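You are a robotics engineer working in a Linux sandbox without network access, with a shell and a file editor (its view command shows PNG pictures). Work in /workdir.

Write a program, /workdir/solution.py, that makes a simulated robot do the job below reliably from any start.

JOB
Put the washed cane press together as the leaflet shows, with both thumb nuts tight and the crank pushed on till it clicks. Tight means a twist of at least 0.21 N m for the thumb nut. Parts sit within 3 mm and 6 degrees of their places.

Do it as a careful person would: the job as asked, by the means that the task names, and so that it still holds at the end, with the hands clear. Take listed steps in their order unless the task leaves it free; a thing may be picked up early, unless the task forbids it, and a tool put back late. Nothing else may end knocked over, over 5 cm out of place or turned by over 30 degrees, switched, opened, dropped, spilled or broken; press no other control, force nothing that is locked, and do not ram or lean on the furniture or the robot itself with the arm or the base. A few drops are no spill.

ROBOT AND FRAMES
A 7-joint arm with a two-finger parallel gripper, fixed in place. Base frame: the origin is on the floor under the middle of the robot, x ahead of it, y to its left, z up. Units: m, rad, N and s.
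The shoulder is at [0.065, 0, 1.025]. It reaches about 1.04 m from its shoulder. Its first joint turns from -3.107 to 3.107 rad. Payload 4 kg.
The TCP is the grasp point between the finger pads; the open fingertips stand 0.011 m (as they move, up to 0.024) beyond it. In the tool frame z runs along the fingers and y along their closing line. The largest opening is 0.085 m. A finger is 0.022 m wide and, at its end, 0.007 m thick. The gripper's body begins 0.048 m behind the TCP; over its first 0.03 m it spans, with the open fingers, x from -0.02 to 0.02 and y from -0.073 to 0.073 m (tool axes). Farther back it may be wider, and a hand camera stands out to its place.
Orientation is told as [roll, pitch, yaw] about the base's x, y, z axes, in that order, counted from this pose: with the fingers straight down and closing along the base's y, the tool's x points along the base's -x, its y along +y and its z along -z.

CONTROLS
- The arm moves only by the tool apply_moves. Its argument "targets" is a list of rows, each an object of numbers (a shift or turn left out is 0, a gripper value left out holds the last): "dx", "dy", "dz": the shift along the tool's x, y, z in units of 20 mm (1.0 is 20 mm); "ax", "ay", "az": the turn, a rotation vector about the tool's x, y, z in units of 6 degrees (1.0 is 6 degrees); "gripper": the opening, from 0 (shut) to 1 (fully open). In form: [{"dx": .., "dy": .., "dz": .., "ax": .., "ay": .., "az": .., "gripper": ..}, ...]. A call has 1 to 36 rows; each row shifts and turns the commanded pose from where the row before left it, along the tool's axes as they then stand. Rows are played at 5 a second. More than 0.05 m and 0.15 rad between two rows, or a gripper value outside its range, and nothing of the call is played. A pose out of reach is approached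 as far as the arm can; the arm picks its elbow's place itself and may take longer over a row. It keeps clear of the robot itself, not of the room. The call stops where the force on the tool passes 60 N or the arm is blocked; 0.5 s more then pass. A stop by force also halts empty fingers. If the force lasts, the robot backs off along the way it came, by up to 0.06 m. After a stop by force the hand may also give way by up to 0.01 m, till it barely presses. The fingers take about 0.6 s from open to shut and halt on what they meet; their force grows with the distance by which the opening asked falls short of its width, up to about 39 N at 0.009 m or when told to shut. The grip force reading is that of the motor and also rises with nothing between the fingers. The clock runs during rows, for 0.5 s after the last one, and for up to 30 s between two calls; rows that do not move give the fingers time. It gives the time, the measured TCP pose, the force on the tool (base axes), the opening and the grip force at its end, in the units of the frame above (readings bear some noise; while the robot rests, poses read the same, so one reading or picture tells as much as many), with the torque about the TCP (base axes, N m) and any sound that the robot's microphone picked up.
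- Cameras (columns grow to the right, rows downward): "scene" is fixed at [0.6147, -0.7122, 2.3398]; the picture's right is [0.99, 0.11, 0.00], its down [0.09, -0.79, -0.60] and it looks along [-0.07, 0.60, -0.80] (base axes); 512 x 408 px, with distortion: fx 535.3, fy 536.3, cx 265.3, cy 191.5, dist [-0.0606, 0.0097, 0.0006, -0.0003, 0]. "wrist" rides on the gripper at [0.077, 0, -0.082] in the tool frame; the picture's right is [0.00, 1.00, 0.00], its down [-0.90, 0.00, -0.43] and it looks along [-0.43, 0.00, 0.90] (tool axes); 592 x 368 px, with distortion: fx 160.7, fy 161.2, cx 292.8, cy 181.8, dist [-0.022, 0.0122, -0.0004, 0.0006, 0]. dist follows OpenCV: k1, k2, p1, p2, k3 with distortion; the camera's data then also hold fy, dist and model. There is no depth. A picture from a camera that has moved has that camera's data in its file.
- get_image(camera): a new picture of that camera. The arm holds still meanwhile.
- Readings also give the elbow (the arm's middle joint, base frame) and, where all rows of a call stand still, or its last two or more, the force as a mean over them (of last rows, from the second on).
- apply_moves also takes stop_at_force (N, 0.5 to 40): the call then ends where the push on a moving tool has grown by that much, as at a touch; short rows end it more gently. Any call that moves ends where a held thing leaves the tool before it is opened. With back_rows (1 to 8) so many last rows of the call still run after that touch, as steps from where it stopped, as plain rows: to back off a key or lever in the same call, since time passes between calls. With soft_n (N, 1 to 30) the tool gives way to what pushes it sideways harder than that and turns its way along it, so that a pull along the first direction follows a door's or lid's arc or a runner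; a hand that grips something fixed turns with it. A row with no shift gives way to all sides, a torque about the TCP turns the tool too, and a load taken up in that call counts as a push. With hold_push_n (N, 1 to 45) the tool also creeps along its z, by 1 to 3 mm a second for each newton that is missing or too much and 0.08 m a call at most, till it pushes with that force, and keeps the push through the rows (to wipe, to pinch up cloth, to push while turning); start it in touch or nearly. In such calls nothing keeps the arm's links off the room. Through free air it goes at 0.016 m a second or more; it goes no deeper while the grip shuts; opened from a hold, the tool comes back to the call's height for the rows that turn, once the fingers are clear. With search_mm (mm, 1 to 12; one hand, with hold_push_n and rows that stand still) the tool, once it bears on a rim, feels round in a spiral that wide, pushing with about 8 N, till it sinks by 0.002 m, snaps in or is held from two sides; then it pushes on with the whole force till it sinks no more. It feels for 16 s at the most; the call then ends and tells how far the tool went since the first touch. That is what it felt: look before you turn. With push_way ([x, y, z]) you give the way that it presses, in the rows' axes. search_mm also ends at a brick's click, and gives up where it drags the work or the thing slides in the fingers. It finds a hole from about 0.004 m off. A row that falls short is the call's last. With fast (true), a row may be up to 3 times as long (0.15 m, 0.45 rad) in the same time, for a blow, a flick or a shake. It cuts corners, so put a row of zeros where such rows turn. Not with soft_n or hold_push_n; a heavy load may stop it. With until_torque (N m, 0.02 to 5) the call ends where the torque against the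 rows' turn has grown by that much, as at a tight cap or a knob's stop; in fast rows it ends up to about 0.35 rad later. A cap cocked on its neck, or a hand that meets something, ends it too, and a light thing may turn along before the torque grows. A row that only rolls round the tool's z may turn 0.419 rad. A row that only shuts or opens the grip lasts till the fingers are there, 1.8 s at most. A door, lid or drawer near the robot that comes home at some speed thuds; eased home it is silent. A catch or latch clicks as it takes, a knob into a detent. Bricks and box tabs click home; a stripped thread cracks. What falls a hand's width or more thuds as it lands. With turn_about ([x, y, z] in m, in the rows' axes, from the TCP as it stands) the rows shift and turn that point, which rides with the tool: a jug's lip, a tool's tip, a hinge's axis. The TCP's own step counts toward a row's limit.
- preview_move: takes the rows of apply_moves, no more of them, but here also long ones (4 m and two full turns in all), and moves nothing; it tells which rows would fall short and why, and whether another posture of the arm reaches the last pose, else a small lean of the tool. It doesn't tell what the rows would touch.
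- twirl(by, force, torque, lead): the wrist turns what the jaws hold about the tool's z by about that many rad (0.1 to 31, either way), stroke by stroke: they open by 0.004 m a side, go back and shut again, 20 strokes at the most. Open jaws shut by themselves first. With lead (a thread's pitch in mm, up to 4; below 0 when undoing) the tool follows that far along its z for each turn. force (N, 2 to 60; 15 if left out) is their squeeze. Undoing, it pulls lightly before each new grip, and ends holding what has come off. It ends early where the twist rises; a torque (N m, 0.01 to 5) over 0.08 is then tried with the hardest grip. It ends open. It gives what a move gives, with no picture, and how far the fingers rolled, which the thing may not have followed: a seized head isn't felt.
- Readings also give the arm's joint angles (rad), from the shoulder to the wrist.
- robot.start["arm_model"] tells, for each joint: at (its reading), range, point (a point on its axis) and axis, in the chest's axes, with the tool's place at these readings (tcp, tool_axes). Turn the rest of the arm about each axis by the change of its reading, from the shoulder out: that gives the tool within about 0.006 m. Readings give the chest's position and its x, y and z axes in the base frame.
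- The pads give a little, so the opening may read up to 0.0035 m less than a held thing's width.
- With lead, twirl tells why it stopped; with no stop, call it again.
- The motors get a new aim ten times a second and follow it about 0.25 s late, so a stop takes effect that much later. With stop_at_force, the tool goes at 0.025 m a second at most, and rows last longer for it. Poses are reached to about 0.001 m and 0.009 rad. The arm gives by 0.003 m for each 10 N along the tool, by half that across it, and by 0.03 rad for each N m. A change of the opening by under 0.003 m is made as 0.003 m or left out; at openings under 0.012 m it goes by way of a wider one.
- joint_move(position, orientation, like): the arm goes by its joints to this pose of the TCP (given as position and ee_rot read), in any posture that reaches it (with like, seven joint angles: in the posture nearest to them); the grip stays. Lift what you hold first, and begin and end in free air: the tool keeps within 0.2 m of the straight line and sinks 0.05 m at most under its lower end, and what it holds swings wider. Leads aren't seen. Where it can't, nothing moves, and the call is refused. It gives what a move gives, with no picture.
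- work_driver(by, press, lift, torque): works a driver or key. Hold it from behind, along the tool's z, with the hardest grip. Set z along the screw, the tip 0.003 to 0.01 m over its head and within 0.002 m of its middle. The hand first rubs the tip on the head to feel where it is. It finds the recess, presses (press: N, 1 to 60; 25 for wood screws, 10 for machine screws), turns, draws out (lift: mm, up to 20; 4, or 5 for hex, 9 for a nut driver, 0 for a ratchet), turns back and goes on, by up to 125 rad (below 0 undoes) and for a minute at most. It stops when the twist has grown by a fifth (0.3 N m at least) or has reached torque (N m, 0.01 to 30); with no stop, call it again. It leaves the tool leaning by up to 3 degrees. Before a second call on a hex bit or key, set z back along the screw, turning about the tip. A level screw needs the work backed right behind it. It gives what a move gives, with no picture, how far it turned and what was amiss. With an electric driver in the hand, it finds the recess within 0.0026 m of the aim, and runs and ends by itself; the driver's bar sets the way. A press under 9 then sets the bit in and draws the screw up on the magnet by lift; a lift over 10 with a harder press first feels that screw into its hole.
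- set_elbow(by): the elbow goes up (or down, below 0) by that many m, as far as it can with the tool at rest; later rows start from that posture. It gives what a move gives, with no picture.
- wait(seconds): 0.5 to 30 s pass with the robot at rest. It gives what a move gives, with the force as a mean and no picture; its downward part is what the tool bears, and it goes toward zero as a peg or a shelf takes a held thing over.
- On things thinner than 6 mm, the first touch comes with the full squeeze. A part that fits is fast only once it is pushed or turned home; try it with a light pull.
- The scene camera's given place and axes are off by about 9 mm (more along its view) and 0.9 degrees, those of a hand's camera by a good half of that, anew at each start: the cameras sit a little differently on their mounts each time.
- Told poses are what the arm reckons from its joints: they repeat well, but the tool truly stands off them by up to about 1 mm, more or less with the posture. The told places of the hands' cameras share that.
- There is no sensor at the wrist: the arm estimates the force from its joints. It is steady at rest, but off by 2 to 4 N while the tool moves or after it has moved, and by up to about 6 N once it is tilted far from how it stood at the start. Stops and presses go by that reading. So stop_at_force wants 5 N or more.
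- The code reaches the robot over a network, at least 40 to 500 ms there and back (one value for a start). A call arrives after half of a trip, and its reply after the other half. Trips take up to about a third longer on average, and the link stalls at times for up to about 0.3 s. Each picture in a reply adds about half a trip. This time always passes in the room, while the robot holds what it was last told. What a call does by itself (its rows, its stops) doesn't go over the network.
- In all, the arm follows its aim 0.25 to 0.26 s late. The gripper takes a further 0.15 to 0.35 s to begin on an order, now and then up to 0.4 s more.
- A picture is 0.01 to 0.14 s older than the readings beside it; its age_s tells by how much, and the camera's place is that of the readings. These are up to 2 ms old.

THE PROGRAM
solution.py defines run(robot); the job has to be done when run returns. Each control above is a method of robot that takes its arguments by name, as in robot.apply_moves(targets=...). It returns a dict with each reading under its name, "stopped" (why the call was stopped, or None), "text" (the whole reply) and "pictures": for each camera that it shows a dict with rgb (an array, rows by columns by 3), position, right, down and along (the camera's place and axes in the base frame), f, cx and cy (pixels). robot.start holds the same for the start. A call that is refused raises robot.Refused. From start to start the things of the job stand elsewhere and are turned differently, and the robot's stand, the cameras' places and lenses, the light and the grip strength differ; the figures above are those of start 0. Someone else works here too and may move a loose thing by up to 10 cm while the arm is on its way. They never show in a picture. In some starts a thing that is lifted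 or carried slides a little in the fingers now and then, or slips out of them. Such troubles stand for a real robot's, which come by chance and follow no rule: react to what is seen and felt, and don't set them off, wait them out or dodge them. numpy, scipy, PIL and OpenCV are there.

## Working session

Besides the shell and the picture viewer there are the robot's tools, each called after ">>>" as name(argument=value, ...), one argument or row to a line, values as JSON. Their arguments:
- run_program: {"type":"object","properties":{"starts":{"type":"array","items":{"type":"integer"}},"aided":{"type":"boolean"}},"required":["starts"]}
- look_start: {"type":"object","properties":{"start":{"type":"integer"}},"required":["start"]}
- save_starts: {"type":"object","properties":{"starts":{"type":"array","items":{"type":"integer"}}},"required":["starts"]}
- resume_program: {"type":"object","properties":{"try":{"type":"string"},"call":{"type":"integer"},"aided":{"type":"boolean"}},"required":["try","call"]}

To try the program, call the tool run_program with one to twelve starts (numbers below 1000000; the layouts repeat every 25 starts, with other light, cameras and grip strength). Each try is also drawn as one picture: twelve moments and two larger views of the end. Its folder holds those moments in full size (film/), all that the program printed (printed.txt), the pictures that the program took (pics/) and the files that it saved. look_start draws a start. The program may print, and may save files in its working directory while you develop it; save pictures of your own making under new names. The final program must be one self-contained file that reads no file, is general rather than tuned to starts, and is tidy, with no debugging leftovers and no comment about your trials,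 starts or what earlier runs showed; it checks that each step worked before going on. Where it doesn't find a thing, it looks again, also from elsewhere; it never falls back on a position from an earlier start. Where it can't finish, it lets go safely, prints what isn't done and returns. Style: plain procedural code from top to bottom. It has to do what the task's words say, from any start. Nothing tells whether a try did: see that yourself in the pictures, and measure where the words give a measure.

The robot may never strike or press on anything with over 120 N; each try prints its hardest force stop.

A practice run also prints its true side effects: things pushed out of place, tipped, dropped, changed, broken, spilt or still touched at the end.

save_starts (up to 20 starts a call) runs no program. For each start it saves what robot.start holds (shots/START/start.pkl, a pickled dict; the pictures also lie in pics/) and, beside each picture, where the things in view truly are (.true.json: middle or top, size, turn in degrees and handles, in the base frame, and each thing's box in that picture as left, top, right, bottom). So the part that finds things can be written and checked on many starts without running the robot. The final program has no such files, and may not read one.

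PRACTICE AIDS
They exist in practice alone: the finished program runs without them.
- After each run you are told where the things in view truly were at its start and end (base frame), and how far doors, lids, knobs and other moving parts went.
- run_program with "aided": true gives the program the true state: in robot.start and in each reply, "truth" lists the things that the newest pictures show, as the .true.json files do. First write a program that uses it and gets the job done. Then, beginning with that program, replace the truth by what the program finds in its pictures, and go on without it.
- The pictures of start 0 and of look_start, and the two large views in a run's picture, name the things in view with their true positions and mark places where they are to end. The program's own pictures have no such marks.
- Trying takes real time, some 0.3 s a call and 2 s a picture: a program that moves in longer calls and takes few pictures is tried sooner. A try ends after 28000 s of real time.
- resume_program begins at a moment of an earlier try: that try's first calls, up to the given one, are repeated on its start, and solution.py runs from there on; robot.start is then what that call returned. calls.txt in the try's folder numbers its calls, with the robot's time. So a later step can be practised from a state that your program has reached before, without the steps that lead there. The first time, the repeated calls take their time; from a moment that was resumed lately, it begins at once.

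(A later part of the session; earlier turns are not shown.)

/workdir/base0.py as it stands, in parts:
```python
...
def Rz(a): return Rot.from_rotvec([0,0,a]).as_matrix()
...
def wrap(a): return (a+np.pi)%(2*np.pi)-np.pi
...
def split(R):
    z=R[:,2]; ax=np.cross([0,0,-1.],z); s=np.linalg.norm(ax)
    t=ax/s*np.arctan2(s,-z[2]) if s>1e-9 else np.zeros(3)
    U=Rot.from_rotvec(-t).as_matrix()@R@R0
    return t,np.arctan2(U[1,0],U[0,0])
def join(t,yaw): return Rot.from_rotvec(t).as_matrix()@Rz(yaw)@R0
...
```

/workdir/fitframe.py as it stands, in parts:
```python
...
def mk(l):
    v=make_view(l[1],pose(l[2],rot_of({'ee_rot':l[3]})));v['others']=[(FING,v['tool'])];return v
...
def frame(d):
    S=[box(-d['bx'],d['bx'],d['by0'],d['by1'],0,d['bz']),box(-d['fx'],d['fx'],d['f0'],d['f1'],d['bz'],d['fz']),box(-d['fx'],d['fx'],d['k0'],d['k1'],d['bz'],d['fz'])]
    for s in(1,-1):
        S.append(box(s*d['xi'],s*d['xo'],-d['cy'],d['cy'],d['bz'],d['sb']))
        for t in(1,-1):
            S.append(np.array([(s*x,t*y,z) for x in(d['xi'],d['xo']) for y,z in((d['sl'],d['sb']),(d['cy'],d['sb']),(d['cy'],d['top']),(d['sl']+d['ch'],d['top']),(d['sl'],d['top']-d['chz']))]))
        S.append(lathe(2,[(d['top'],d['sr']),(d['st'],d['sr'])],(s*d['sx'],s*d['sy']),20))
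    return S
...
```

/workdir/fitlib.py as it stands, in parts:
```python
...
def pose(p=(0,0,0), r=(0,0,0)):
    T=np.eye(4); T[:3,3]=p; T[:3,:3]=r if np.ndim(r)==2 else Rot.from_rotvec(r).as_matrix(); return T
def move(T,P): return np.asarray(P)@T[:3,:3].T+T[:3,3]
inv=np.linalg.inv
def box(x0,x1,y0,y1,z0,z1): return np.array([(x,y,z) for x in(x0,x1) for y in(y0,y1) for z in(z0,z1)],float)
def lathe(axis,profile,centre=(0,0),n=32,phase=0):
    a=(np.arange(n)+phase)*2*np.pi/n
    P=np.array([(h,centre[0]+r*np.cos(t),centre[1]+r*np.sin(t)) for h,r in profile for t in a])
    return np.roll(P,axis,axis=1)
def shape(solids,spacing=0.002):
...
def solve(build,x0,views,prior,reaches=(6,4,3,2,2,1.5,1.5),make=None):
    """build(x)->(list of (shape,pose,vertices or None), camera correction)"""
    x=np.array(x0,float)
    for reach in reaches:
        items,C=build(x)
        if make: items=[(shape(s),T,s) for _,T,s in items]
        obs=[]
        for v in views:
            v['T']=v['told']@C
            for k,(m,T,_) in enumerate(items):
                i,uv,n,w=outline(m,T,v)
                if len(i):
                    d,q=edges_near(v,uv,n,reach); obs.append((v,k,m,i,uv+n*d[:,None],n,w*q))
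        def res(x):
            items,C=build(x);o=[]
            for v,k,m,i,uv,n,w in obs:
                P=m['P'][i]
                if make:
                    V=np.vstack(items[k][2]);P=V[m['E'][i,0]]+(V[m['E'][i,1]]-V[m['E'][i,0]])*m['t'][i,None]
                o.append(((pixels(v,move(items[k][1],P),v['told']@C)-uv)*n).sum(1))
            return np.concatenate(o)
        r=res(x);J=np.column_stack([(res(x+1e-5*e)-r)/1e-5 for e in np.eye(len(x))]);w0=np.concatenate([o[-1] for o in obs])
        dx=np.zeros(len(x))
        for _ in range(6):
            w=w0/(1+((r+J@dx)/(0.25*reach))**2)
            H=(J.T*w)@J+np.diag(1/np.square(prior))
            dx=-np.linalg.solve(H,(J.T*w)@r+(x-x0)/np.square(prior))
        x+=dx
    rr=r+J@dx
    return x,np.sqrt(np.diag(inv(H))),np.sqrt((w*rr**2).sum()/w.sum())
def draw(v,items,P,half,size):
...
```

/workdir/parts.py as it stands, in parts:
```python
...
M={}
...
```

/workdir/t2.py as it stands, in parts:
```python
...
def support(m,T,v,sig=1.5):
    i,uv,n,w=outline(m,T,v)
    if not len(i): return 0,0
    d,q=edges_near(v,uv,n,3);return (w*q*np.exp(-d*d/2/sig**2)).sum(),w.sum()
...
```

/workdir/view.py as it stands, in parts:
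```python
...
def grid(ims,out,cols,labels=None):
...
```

```bash
cd /workdir; sed -i "s/                i,uv,n,w=outline(m,T,v)\n                if len(i):/XX/" fitlib.py; python3 - <<'E'
s=open('/workdir/fitlib.py').read()
s=s.replace("""            for k,(m,T,_) in enumerate(items):
""","""            for k,(m,T,_) in enumerate(items):
                if v.get('item',k)!=k: continue
""")
open('/workdir/fitlib.py','w').write(s)
E
cat > t3.py <<'E'
from t2 import *
from parts import *
cal=pickle.load(open('cal.pkl','rb'))
def flange(s,d): return np.array([(s*x,y,z) for y in(-d['y'],d['y']) for x,z in((d['x'],d['z0']),(d['x'],d['z1']),(d['xi'],d['z0']+d['c']),(d['xi'],d['z1']-d['c']),(d['x']-.0008,d['z0']),(d['x']-.0008,d['z1']))])
M['bearing block']=(dict(x=.0115,y=.014,z0=.002,z1=.035,xi=.008,yi=.008,hi=.037,c=.003),lambda d:[flange(1,d),flange(-1,d),box(-d['xi'],d['xi'],-d['yi'],d['yi'],0,d['hi'])])
M['thumb nut']=(dict(r=.016,h=.018,z=.002,r2=.012,rh=.0035),M['thumb nut'][1])
M['top yoke']=(dict(x=.07,y=.042,t=.008,fx=.02,fy=.006,fh=.024,hx=.055,hy=.028,hr=.005,l0=.05,l1=.06,ly=.0075,lz=.031),lambda d:[box(-d['x'],d['x'],-d['y'],d['y'],-d['t'],0),box(-d['fx'],d['fx'],-d['fy'],d['fy'],0,d['fh'])]+[lathe(2,[(0,d['hr']),(2e-4,d['hr'])],(s*d['hx'],s*d['hy']),20) for s in(1,-1)]+[box(s*d['l0'],s*d['l1'],-d['ly'],d['ly'],-d['lz'],-d['t']) for s in(1,-1)])
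M['pressure roller'][0].update(l=.041,ra=.008,lc=.047,rc=.011);M['drive roller'][0].update(l=.041,ra=.008,lc=.047,q=.006,rc=.011)
M['press crank'][0].update(rh=.013,lh=.027,a0=.021,a1=.027,aw=.009,y=.08,ay=.094,r=.012,le=.098,b=.005,rb=.007)
M['juice pan'][0].update(d0=-.031,dh=.022,w=.002)
M['pulp strainer'][0].update(h=.025)
ims=[]
for name,(D,f) in M.items():
    if len(sys.argv)>1 and name.split()[-1] not in sys.argv[1:]: continue
    X=[];views=[]
    for s,(run,xc) in cal.items():
        C=pose(xc[3:6],xc[6:9]);L=pickle.load(open(f'runs/{run}/log.pkl','rb'))
        TR=[t for t in json.load(open(f'shots/{s}/pics/000_scene.true.json'))['things'] if t['name']==name]
        for t in TR:
            vs=[mk(l) for l in L if l[0]==name and min(TR,key=lambda t:np.linalg.norm(np.array(t['centre'])-l[2])) is t]
            if not vs: continue
            for v in vs: v['told']=v['told']@C
            c=np.array(t['centre']);y=np.radians(t['yaw']);z=.74
            if 'roller' in name: y=np.radians(-126);z=.773
            if name=='drive roller': c=c-.0135*np.array([np.cos(y),np.sin(y),0])
            if name=='top yoke': z=t['foot_top_z'][1]-.024
            if name=='press crank': y-=np.pi/2;z=.753;c=c-Rz(y)@[.049,.041,0]
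            m=shape(f(D),.001);best=(0,)
            for dy in ((0,np.pi) if name=='juice pan' else (0,np.pi/12) if name=='thumb nut' else (0,)):
              for o in ((0,0),(-.002,.002),(.002,0),(0,-.002),(-.002,-.001),(0,.002)):
                def b(x): return [(m,pose([x[0],x[1],x[3]],[0,0,x[2]]),None)],np.eye(4)
                x,sd,rms=solve(b,[c[0]+o[0],c[1]+o[1],y+dy,z],vs,[.01,.01,.1,.003],(5,4,3,3,2,2))
                sc=np.sum([support(m,b(x)[0][0][1],v,.7) for v in vs],0);best=max(best,(sc[0]/sc[1],list(x)))
            print(name,s,len(vs),'score %.2f'%best[0],'offset mm',((np.array(best[1])[[0,1,3]]-[c[0],c[1],z])*1e3).round(1),'dyaw %.1f'%np.degrees(wrap(best[1][2]-y)))
            for v in vs: v['item']=len(X)
            X.append(best[1]);views+=vs
    K=list(D);n=4*len(X)
    def b2(x):
        sol=f(dict(zip(K,x[n:])))
        return [(None,pose([p[0],p[1],p[3]],[0,0,p[2]]),sol) for p in x[:n].reshape(-1,4)],np.eye(4)
    x,sd,rms=solve(b2,list(np.ravel(X))+list(D.values()),views,[.01,.01,.1,.002]*len(X)+[.001]*len(K),(3,2,2,2,1.5,1.5,1.5),make=True)
    print('   rms %.2f'%rms,'z',x[3:n:4].round(4),' '.join('%s=%.1f'%(k,a*1e3) for k,a in zip(K,x[n:])))
    it,_=b2(x);m=shape(it[0][2],.001)
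    for v in (views[1],views[-3],views[-1]):
        T=it[v['item']][1];ims.append(draw(v,[(m,T)],move(T,(m['V'].min(0)+m['V'].max(0))/2),{'bearing block':34,'thumb nut':32,'pulp strainer':62}.get(name,105),390))
grid(ims,'v/a.png',5)
E
python3 t3.py
```

```text
juice pan 2 5 score 0.53 offset mm [-2.3  2.6  3.7] dyaw 0.3
juice pan 18 1 score 0.65 offset mm [ 3.2  0.3 -1.3] dyaw -0.6
juice pan 23 2 score 0.64 offset mm [-1.2 -0.5  1.1] dyaw 0.1
   rms 0.33 z [0.7448 0.7392 0.7414] x=45.9 y=84.3 h=31.9 w=1.7 d0=-29.6 dw=0.1 dh=22.0
pulp strainer 2 1 score 0.52 offset mm [-2.1  2.7 -0. ] dyaw 0.7
pulp strainer 18 3 score 0.49 offset mm [ 2.4 -0.8 -2.2] dyaw -0.8
pulp strainer 23 1 score 0.60 offset mm [ 0.9 -7.1 -1.6] dyaw -0.1
   rms 0.37 z [0.7437 0.7377 0.7373] x=42.0 y=24.6 h=25.4 w=2.8 fx=11.3 fy=2.6 fh=53.4
bearing block 2 5 score 0.51 offset mm [-2.3  2.4  2.6] dyaw 0.3
bearing block 18 2 score 0.45 offset mm [ 1.4 -0.9  0.2] dyaw 0.3
bearing block 18 3 score 0.47 offset mm [ 1.7 -0.9 -0.1] dyaw 1.1
bearing block 23 1 score 0.66 offset mm [-1.1  0.8  0.4] dyaw -0.2
bearing block 23 1 score 0.68 offset mm [-1.9  0.6  0.4] dyaw -0.6
   rms 0.33 z [0.7436 0.741  0.7405 0.7408 0.7408] x=11.5 y=13.8 z0=2.1 z1=33.7 xi=7.6 yi=7.3 hi=36.9 c=3.6
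thumb nut 2 5 score 0.56 offset mm [-1.9  2.7  4.2] dyaw 12.4
thumb nut 18 2 score 0.61 offset mm [ 3.1 -1.3 -0.3] dyaw 4.0
thumb nut 23 2 score 0.64 offset mm [-1.5 -0.6  0.6] dyaw 10.2
thumb nut 23 1 score 0.81 offset mm [-1.  -0.7  0.3] dyaw -6.5
   rms 0.28 z [0.7456 0.7409 0.7416 0.742 ] r=15.7 h=17.0 z=2.8 r2=11.0 rh=3.9
pressure roller 2 5 score 0.58 offset mm [-1.1  2.7  3.2] dyaw 0.1
   rms 0.28 z [0.7776] r=23.0 l=40.8 rc=10.1 lc=47.0 ra=7.9 la=68.0
drive roller 2 5 score 0.53 offset mm [-1.4  2.1  4.1] dyaw 0.0
   rms 0.32 z [0.7771] r=24.0 l=40.9 rc=9.6 lc=47.1 ra=8.0 la=68.4 lb=76.0 q=6.3 lt=91.2 le=95.0 qt=3.4
top yoke 2 5 score 0.64 offset mm [-1.5  2.5  2.5] dyaw 0.7
top yoke 18 2 score 0.62 offset mm [ 2.2  0.4 -1.1] dyaw 0.4
top yoke 23 1 score 0.68 offset mm [-2.1 -0.8 -1. ] dyaw 0.3
   rms 0.26 z [0.7768 0.7687 0.7688] x=69.8 y=41.8 t=7.8 fx=20.7 fy=6.5 fh=25.1 hx=54.8 hy=27.9 hr=4.9 l0=50.5 l1=59.9 ly=7.0 lz=30.6
press crank 2 5 score 0.44 offset mm [1.6 1.5 3.5] dyaw 0.5
press crank 18 2 score 0.42 offset mm [-0.3 -0.5 -2.8] dyaw 1.1
press crank 23 2 score 0.39 offset mm [-1.5 -2.4  0.6] dyaw 0.6
   rms 0.30 z [0.757  0.7507 0.7533] rh=13.0 lh=28.0 a0=20.8 a1=27.3 aw=7.2 ay=93.1 y=82.1 r=12.6 le=98.0 b=6.2 rb=9.0
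```

View /workdir/v/a.png

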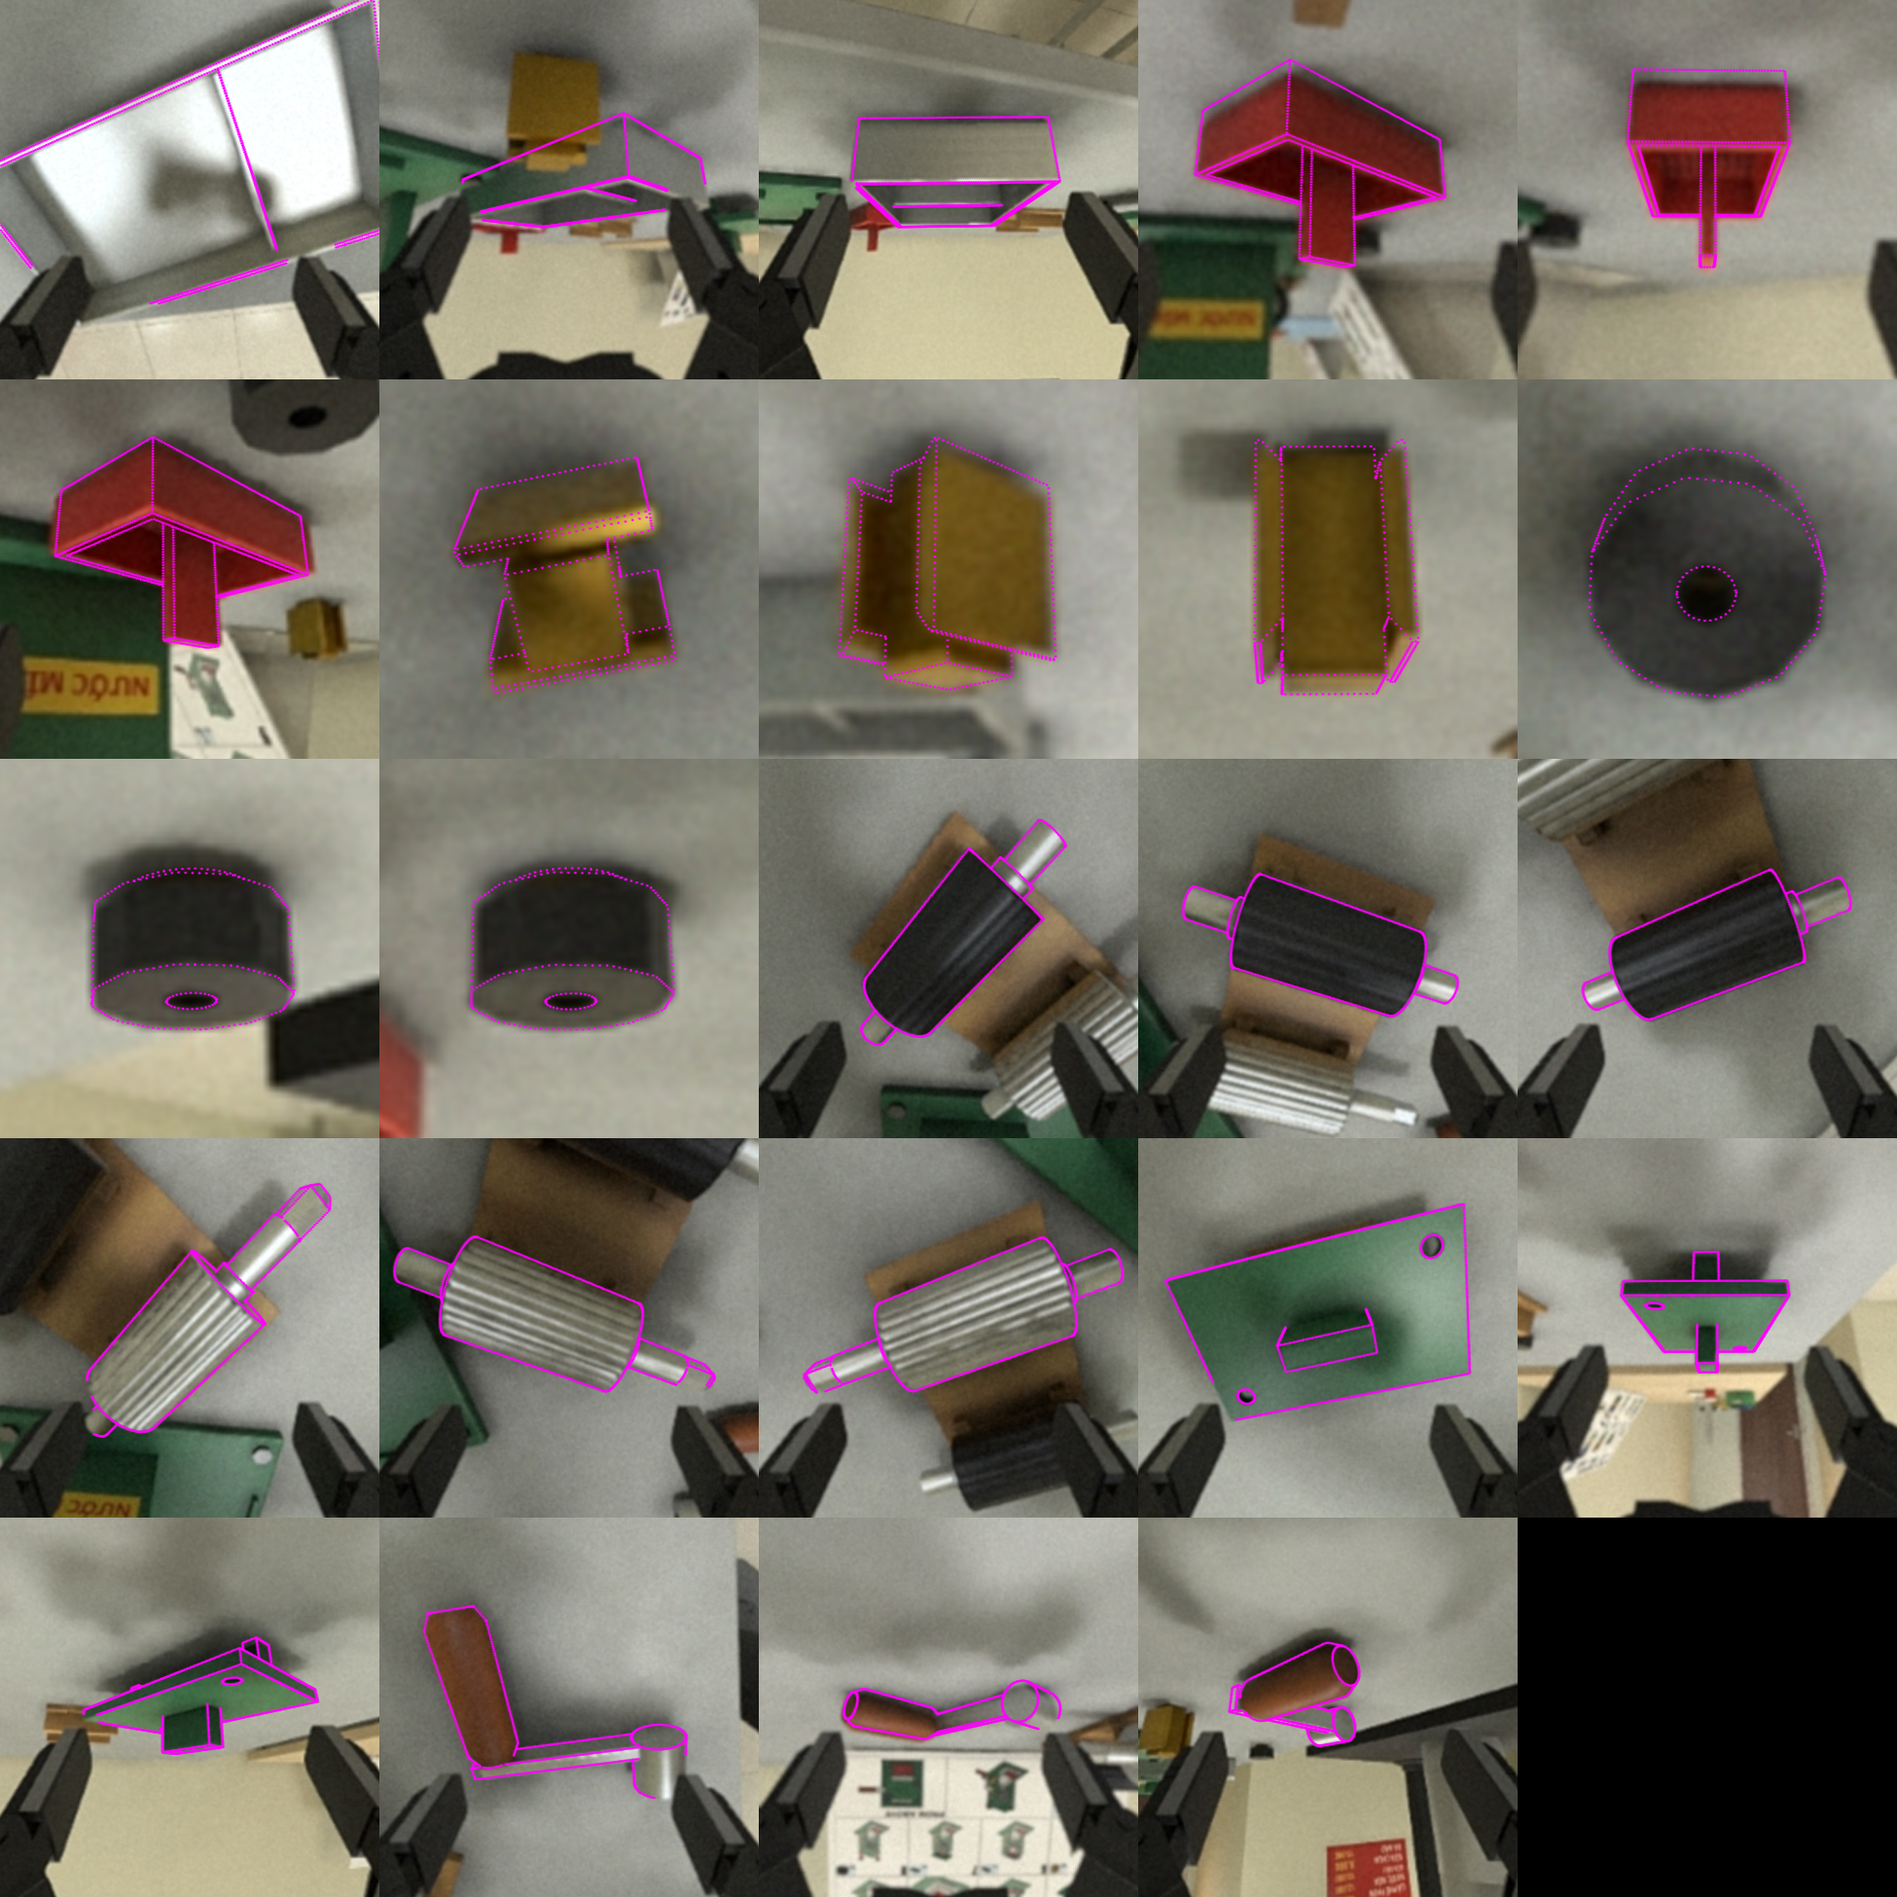

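```bash
cd /workdir; cat > t4.py <<'E'
from t2 import *
cal=pickle.load(open('cal.pkl','rb'))
def fing(d): return [np.array([(x,s*y,z) for x in(-d['x'],d['x']) for y,z in((d['y'],d['z0']),(d['y'],d['z1']),(d['y']+d['t'],d['z1']),(d['y']+d['t'],d['z0']))]) for s in(1,-1)]
Df=dict(x=.011,y=.0425,z0=-.026,z1=.011,t=.007)
ims=[]
for s,(run,xc) in cal.items():
    C=pose(xc[3:6],xc[6:9]);L=pickle.load(open(f'runs/{run}/log.pkl','rb'))
    V=[mk(l) for l in L];print(np.mean([inv(v['tool'])@v['told'] for v in V],0).round(4)[:3].tolist())
    v=V[0];v['rgb']=np.median([u['rgb'] for u in V],0).astype(np.uint8);v['T']=v['told']@C;v['others']=[]
    v['rgb']=(255*(v['rgb']/255.)**.6).astype(np.uint8)
    m=shape(fing(Df),.001)
    for sg in(-1,1): ims.append(draw(v,[(m,v['tool'])],move(v['tool'],[0,sg*.045,-.015]),50,600))
grid(ims[::2]+ims[1::2],'v/a.png',3)
E
python3 t4.py
```

```text
[[-0.001, -0.9026, -0.4304, 0.0768], [1.0, -0.0009, -0.0005, -0.0], [0.0, -0.4304, 0.9026, -0.0821]]
[[0.0004, -0.9026, -0.4305, 0.076], [1.0, 0.0002, 0.0006, 0.0], [-0.0005, -0.4305, 0.9026, -0.0815]]
[[-0.0003, -0.9027, -0.4303, 0.077], [1.0, -0.0001, -0.0004, 0.0001], [0.0003, -0.4303, 0.9027, -0.0823]]
```

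View /workdir/v/a.png

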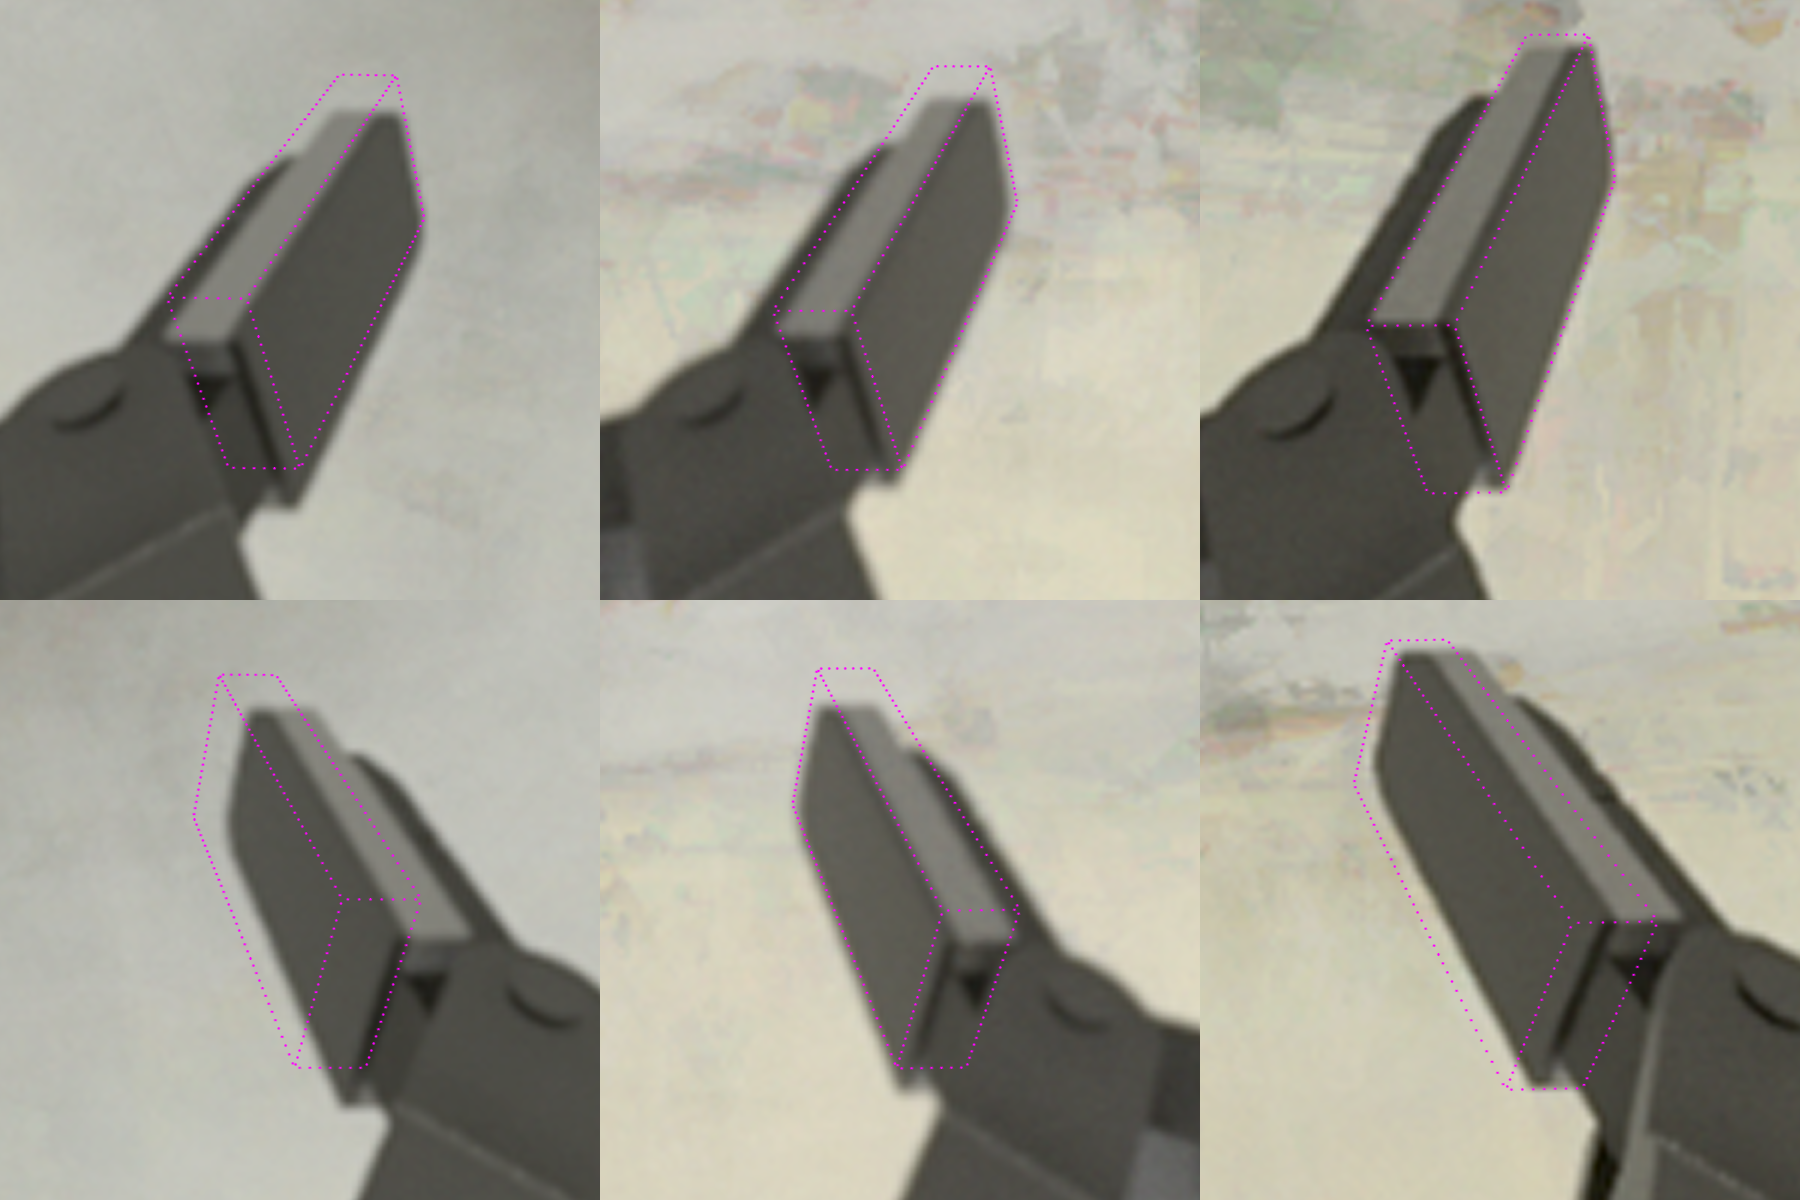

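```bash
cd /workdir; cat > t5.py <<'E'
from t2 import *
import fitlib
for s in range(0,25,6):
    d=pickle.load(open(f'shots/{s}/start.pkl','rb'));c=d['pictures']['wrist'];print(c['f'],c['fy'],c['cx'],c['cy'],c['dist'])
cal=pickle.load(open('cal.pkl','rb'))
def fing(d): return [np.array([(x,s*y,z) for x in(-d['x'],d['x']) for y,z in((d['y'],d['z0']),(d['y'],d['z1']),(d['y']+d['t'],d['z1']),(d['y']+d['t'],d['z0']))]) for s in(1,-1)]
Df=dict(x=.011,y=.0427,z0=-.0265,z1=.011,t=.0075)
FM=shape(fing(Df),.001)
from scipy.optimize import least_squares
D.update(top=.198,sb=.108,st=.2245,chz=.005)
M=shape(frame(D))
for s,(run,xc) in cal.items():
    L=pickle.load(open(f'runs/{run}/log.pkl','rb'));V=[mk(l) for l in L]
    views=[v for v,l in zip(V,L) if l[0] in('frame','side')]
    f0,c0,d0=views[0]['f'].copy(),views[0]['c'].copy(),views[0]['dist'].copy()
    v=dict(V[0]);v['img']=np.median([u['img'] for u in V],0).astype(np.float32);v['others']=[]
    # finger-only camera fit
    best=(0,)
    for o in [(a,b,c) for a in(-.003,0,.003) for b in(-.003,0,.003) for c in(-.004,0,.004)]:
        def b(x): return [(FM,v['tool'],None)],pose(x[:3],x[3:])
        x,sd,rms=solve(b,list(xc[3:6]+o)+list(xc[6:9]),[v],[.01]*3+[1e-4]*3,(6,5,4,3,3,2,2));v['T']=v['told']@b(x)[1]
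        sc=support(FM,v['tool'],v,.6);best=max(best,(sc[0]/sc[1],list(x),rms))
    print(s,'frame cal',xc[3:9].round(4),'finger cal',np.round(best[1],4),best[0],best[2])
    # intrinsics free
    for free in (0,1):
      def b(x):
        for u in views: u['f']=f0*(1+x[12]);u['c']=c0+x[13:15]*160;u['dist']=d0+[x[15],0,0,0,0]
        return [(M,pose([x[0],x[1],x[9]],[x[10],x[11],x[2]]),None)],pose(x[3:6],x[6:9])
      x,sd,rms=solve(b,list(xc)+[0]*4,views,[1,1,1]+[.01]*3+[.02]*3+[.01,.01,.01]+[.05 if free else 1e-6]*4,(3,3,3,3,2,2,2,2,2,1.5,1.5))
      print('   ',x.round(4),'%.3f'%rms)
E
python3 t5.py
```

```text
160.7 161.2 292.8 181.8 [-0.022   0.0122 -0.0004  0.0006  0.    ]
160.7 161.2 292.8 181.8 [-0.022   0.0122 -0.0004  0.0006  0.    ]
160.7 161.2 292.8 181.8 [-0.022   0.0122 -0.0004  0.0006  0.    ]
160.7 161.2 292.8 181.8 [-0.022   0.0122 -0.0004  0.0006  0.    ]
160.7 161.2 292.8 181.8 [-0.022   0.0122 -0.0004  0.0006  0.    ]
2 frame cal [ 0.0016  0.0067 -0.0044 -0.0073  0.0064 -0.0088] finger cal [-0.0006  0.0067  0.0005 -0.0073  0.0065 -0.0088] 0.4019363770968001 0.48240742902554895
    [ 5.4860e-01  5.2600e-02 -1.5661e+00  1.5000e-03  5.8000e-03 -2.6000e-03
 -7.3000e-03  6.5000e-03 -8.2000e-03  7.4230e-01  5.0000e-04  1.1000e-03
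 -0.0000e+00 -0.0000e+00 -0.0000e+00 -0.0000e+00] 0.304
    [ 5.4850e-01  5.2600e-02 -1.5666e+00  1.6000e-03  5.7000e-03 -2.5000e-03
 -6.6000e-03  4.3000e-03 -8.0000e-03  7.4240e-01  2.0000e-04  1.2000e-03
 -9.0000e-04 -2.4000e-03 -1.6000e-03 -7.0000e-04] 0.303
18 frame cal [ 0.002  -0.0031 -0.0073 -0.0035  0.0105 -0.0005] finger cal [-0.0004 -0.0084 -0.0138 -0.0035  0.0105 -0.0005] 0.4011393142482438 0.3797277963464133
    [ 5.5160e-01 -2.0020e-01 -1.5748e+00  2.1000e-03 -3.5000e-03 -7.3000e-03
 -5.4000e-03  1.0400e-02 -1.0000e-03  7.3970e-01  6.0000e-04  1.8000e-03
 -0.0000e+00 -0.0000e+00  0.0000e+00  0.0000e+00] 0.348
    [ 5.5170e-01 -2.0030e-01 -1.5749e+00  2.1000e-03 -3.7000e-03 -5.9000e-03
 -1.2400e-02  9.8000e-03 -1.1000e-03  7.3980e-01  7.0000e-04  1.1000e-03
 -8.0000e-03 -5.0000e-04  6.5000e-03 -2.7000e-03] 0.342
23 frame cal [-0.0077 -0.0018  0.0036  0.0006  0.0154  0.0074] finger cal [-0.0088 -0.0005  0.0049  0.0006  0.0154  0.0074] 0.46431514137570445 0.43042614538430557
    [ 4.981e-01  1.992e-01 -1.571e+00 -7.800e-03 -2.200e-03  3.400e-03
 -1.200e-03  1.550e-02  7.400e-03  7.403e-01 -1.000e-03  1.000e-03
  0.000e+00 -0.000e+00 -0.000e+00 -0.000e+00] 0.324
    [ 4.9810e-01  1.9920e-01 -1.5711e+00 -7.8000e-03 -2.3000e-03  3.3000e-03
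  2.3000e-03  1.1500e-02  7.0000e-03  7.4020e-01 -1.0000e-03  8.0000e-04
  1.5000e-03 -4.5000e-03 -3.9000e-03  1.2000e-03] 0.321
```

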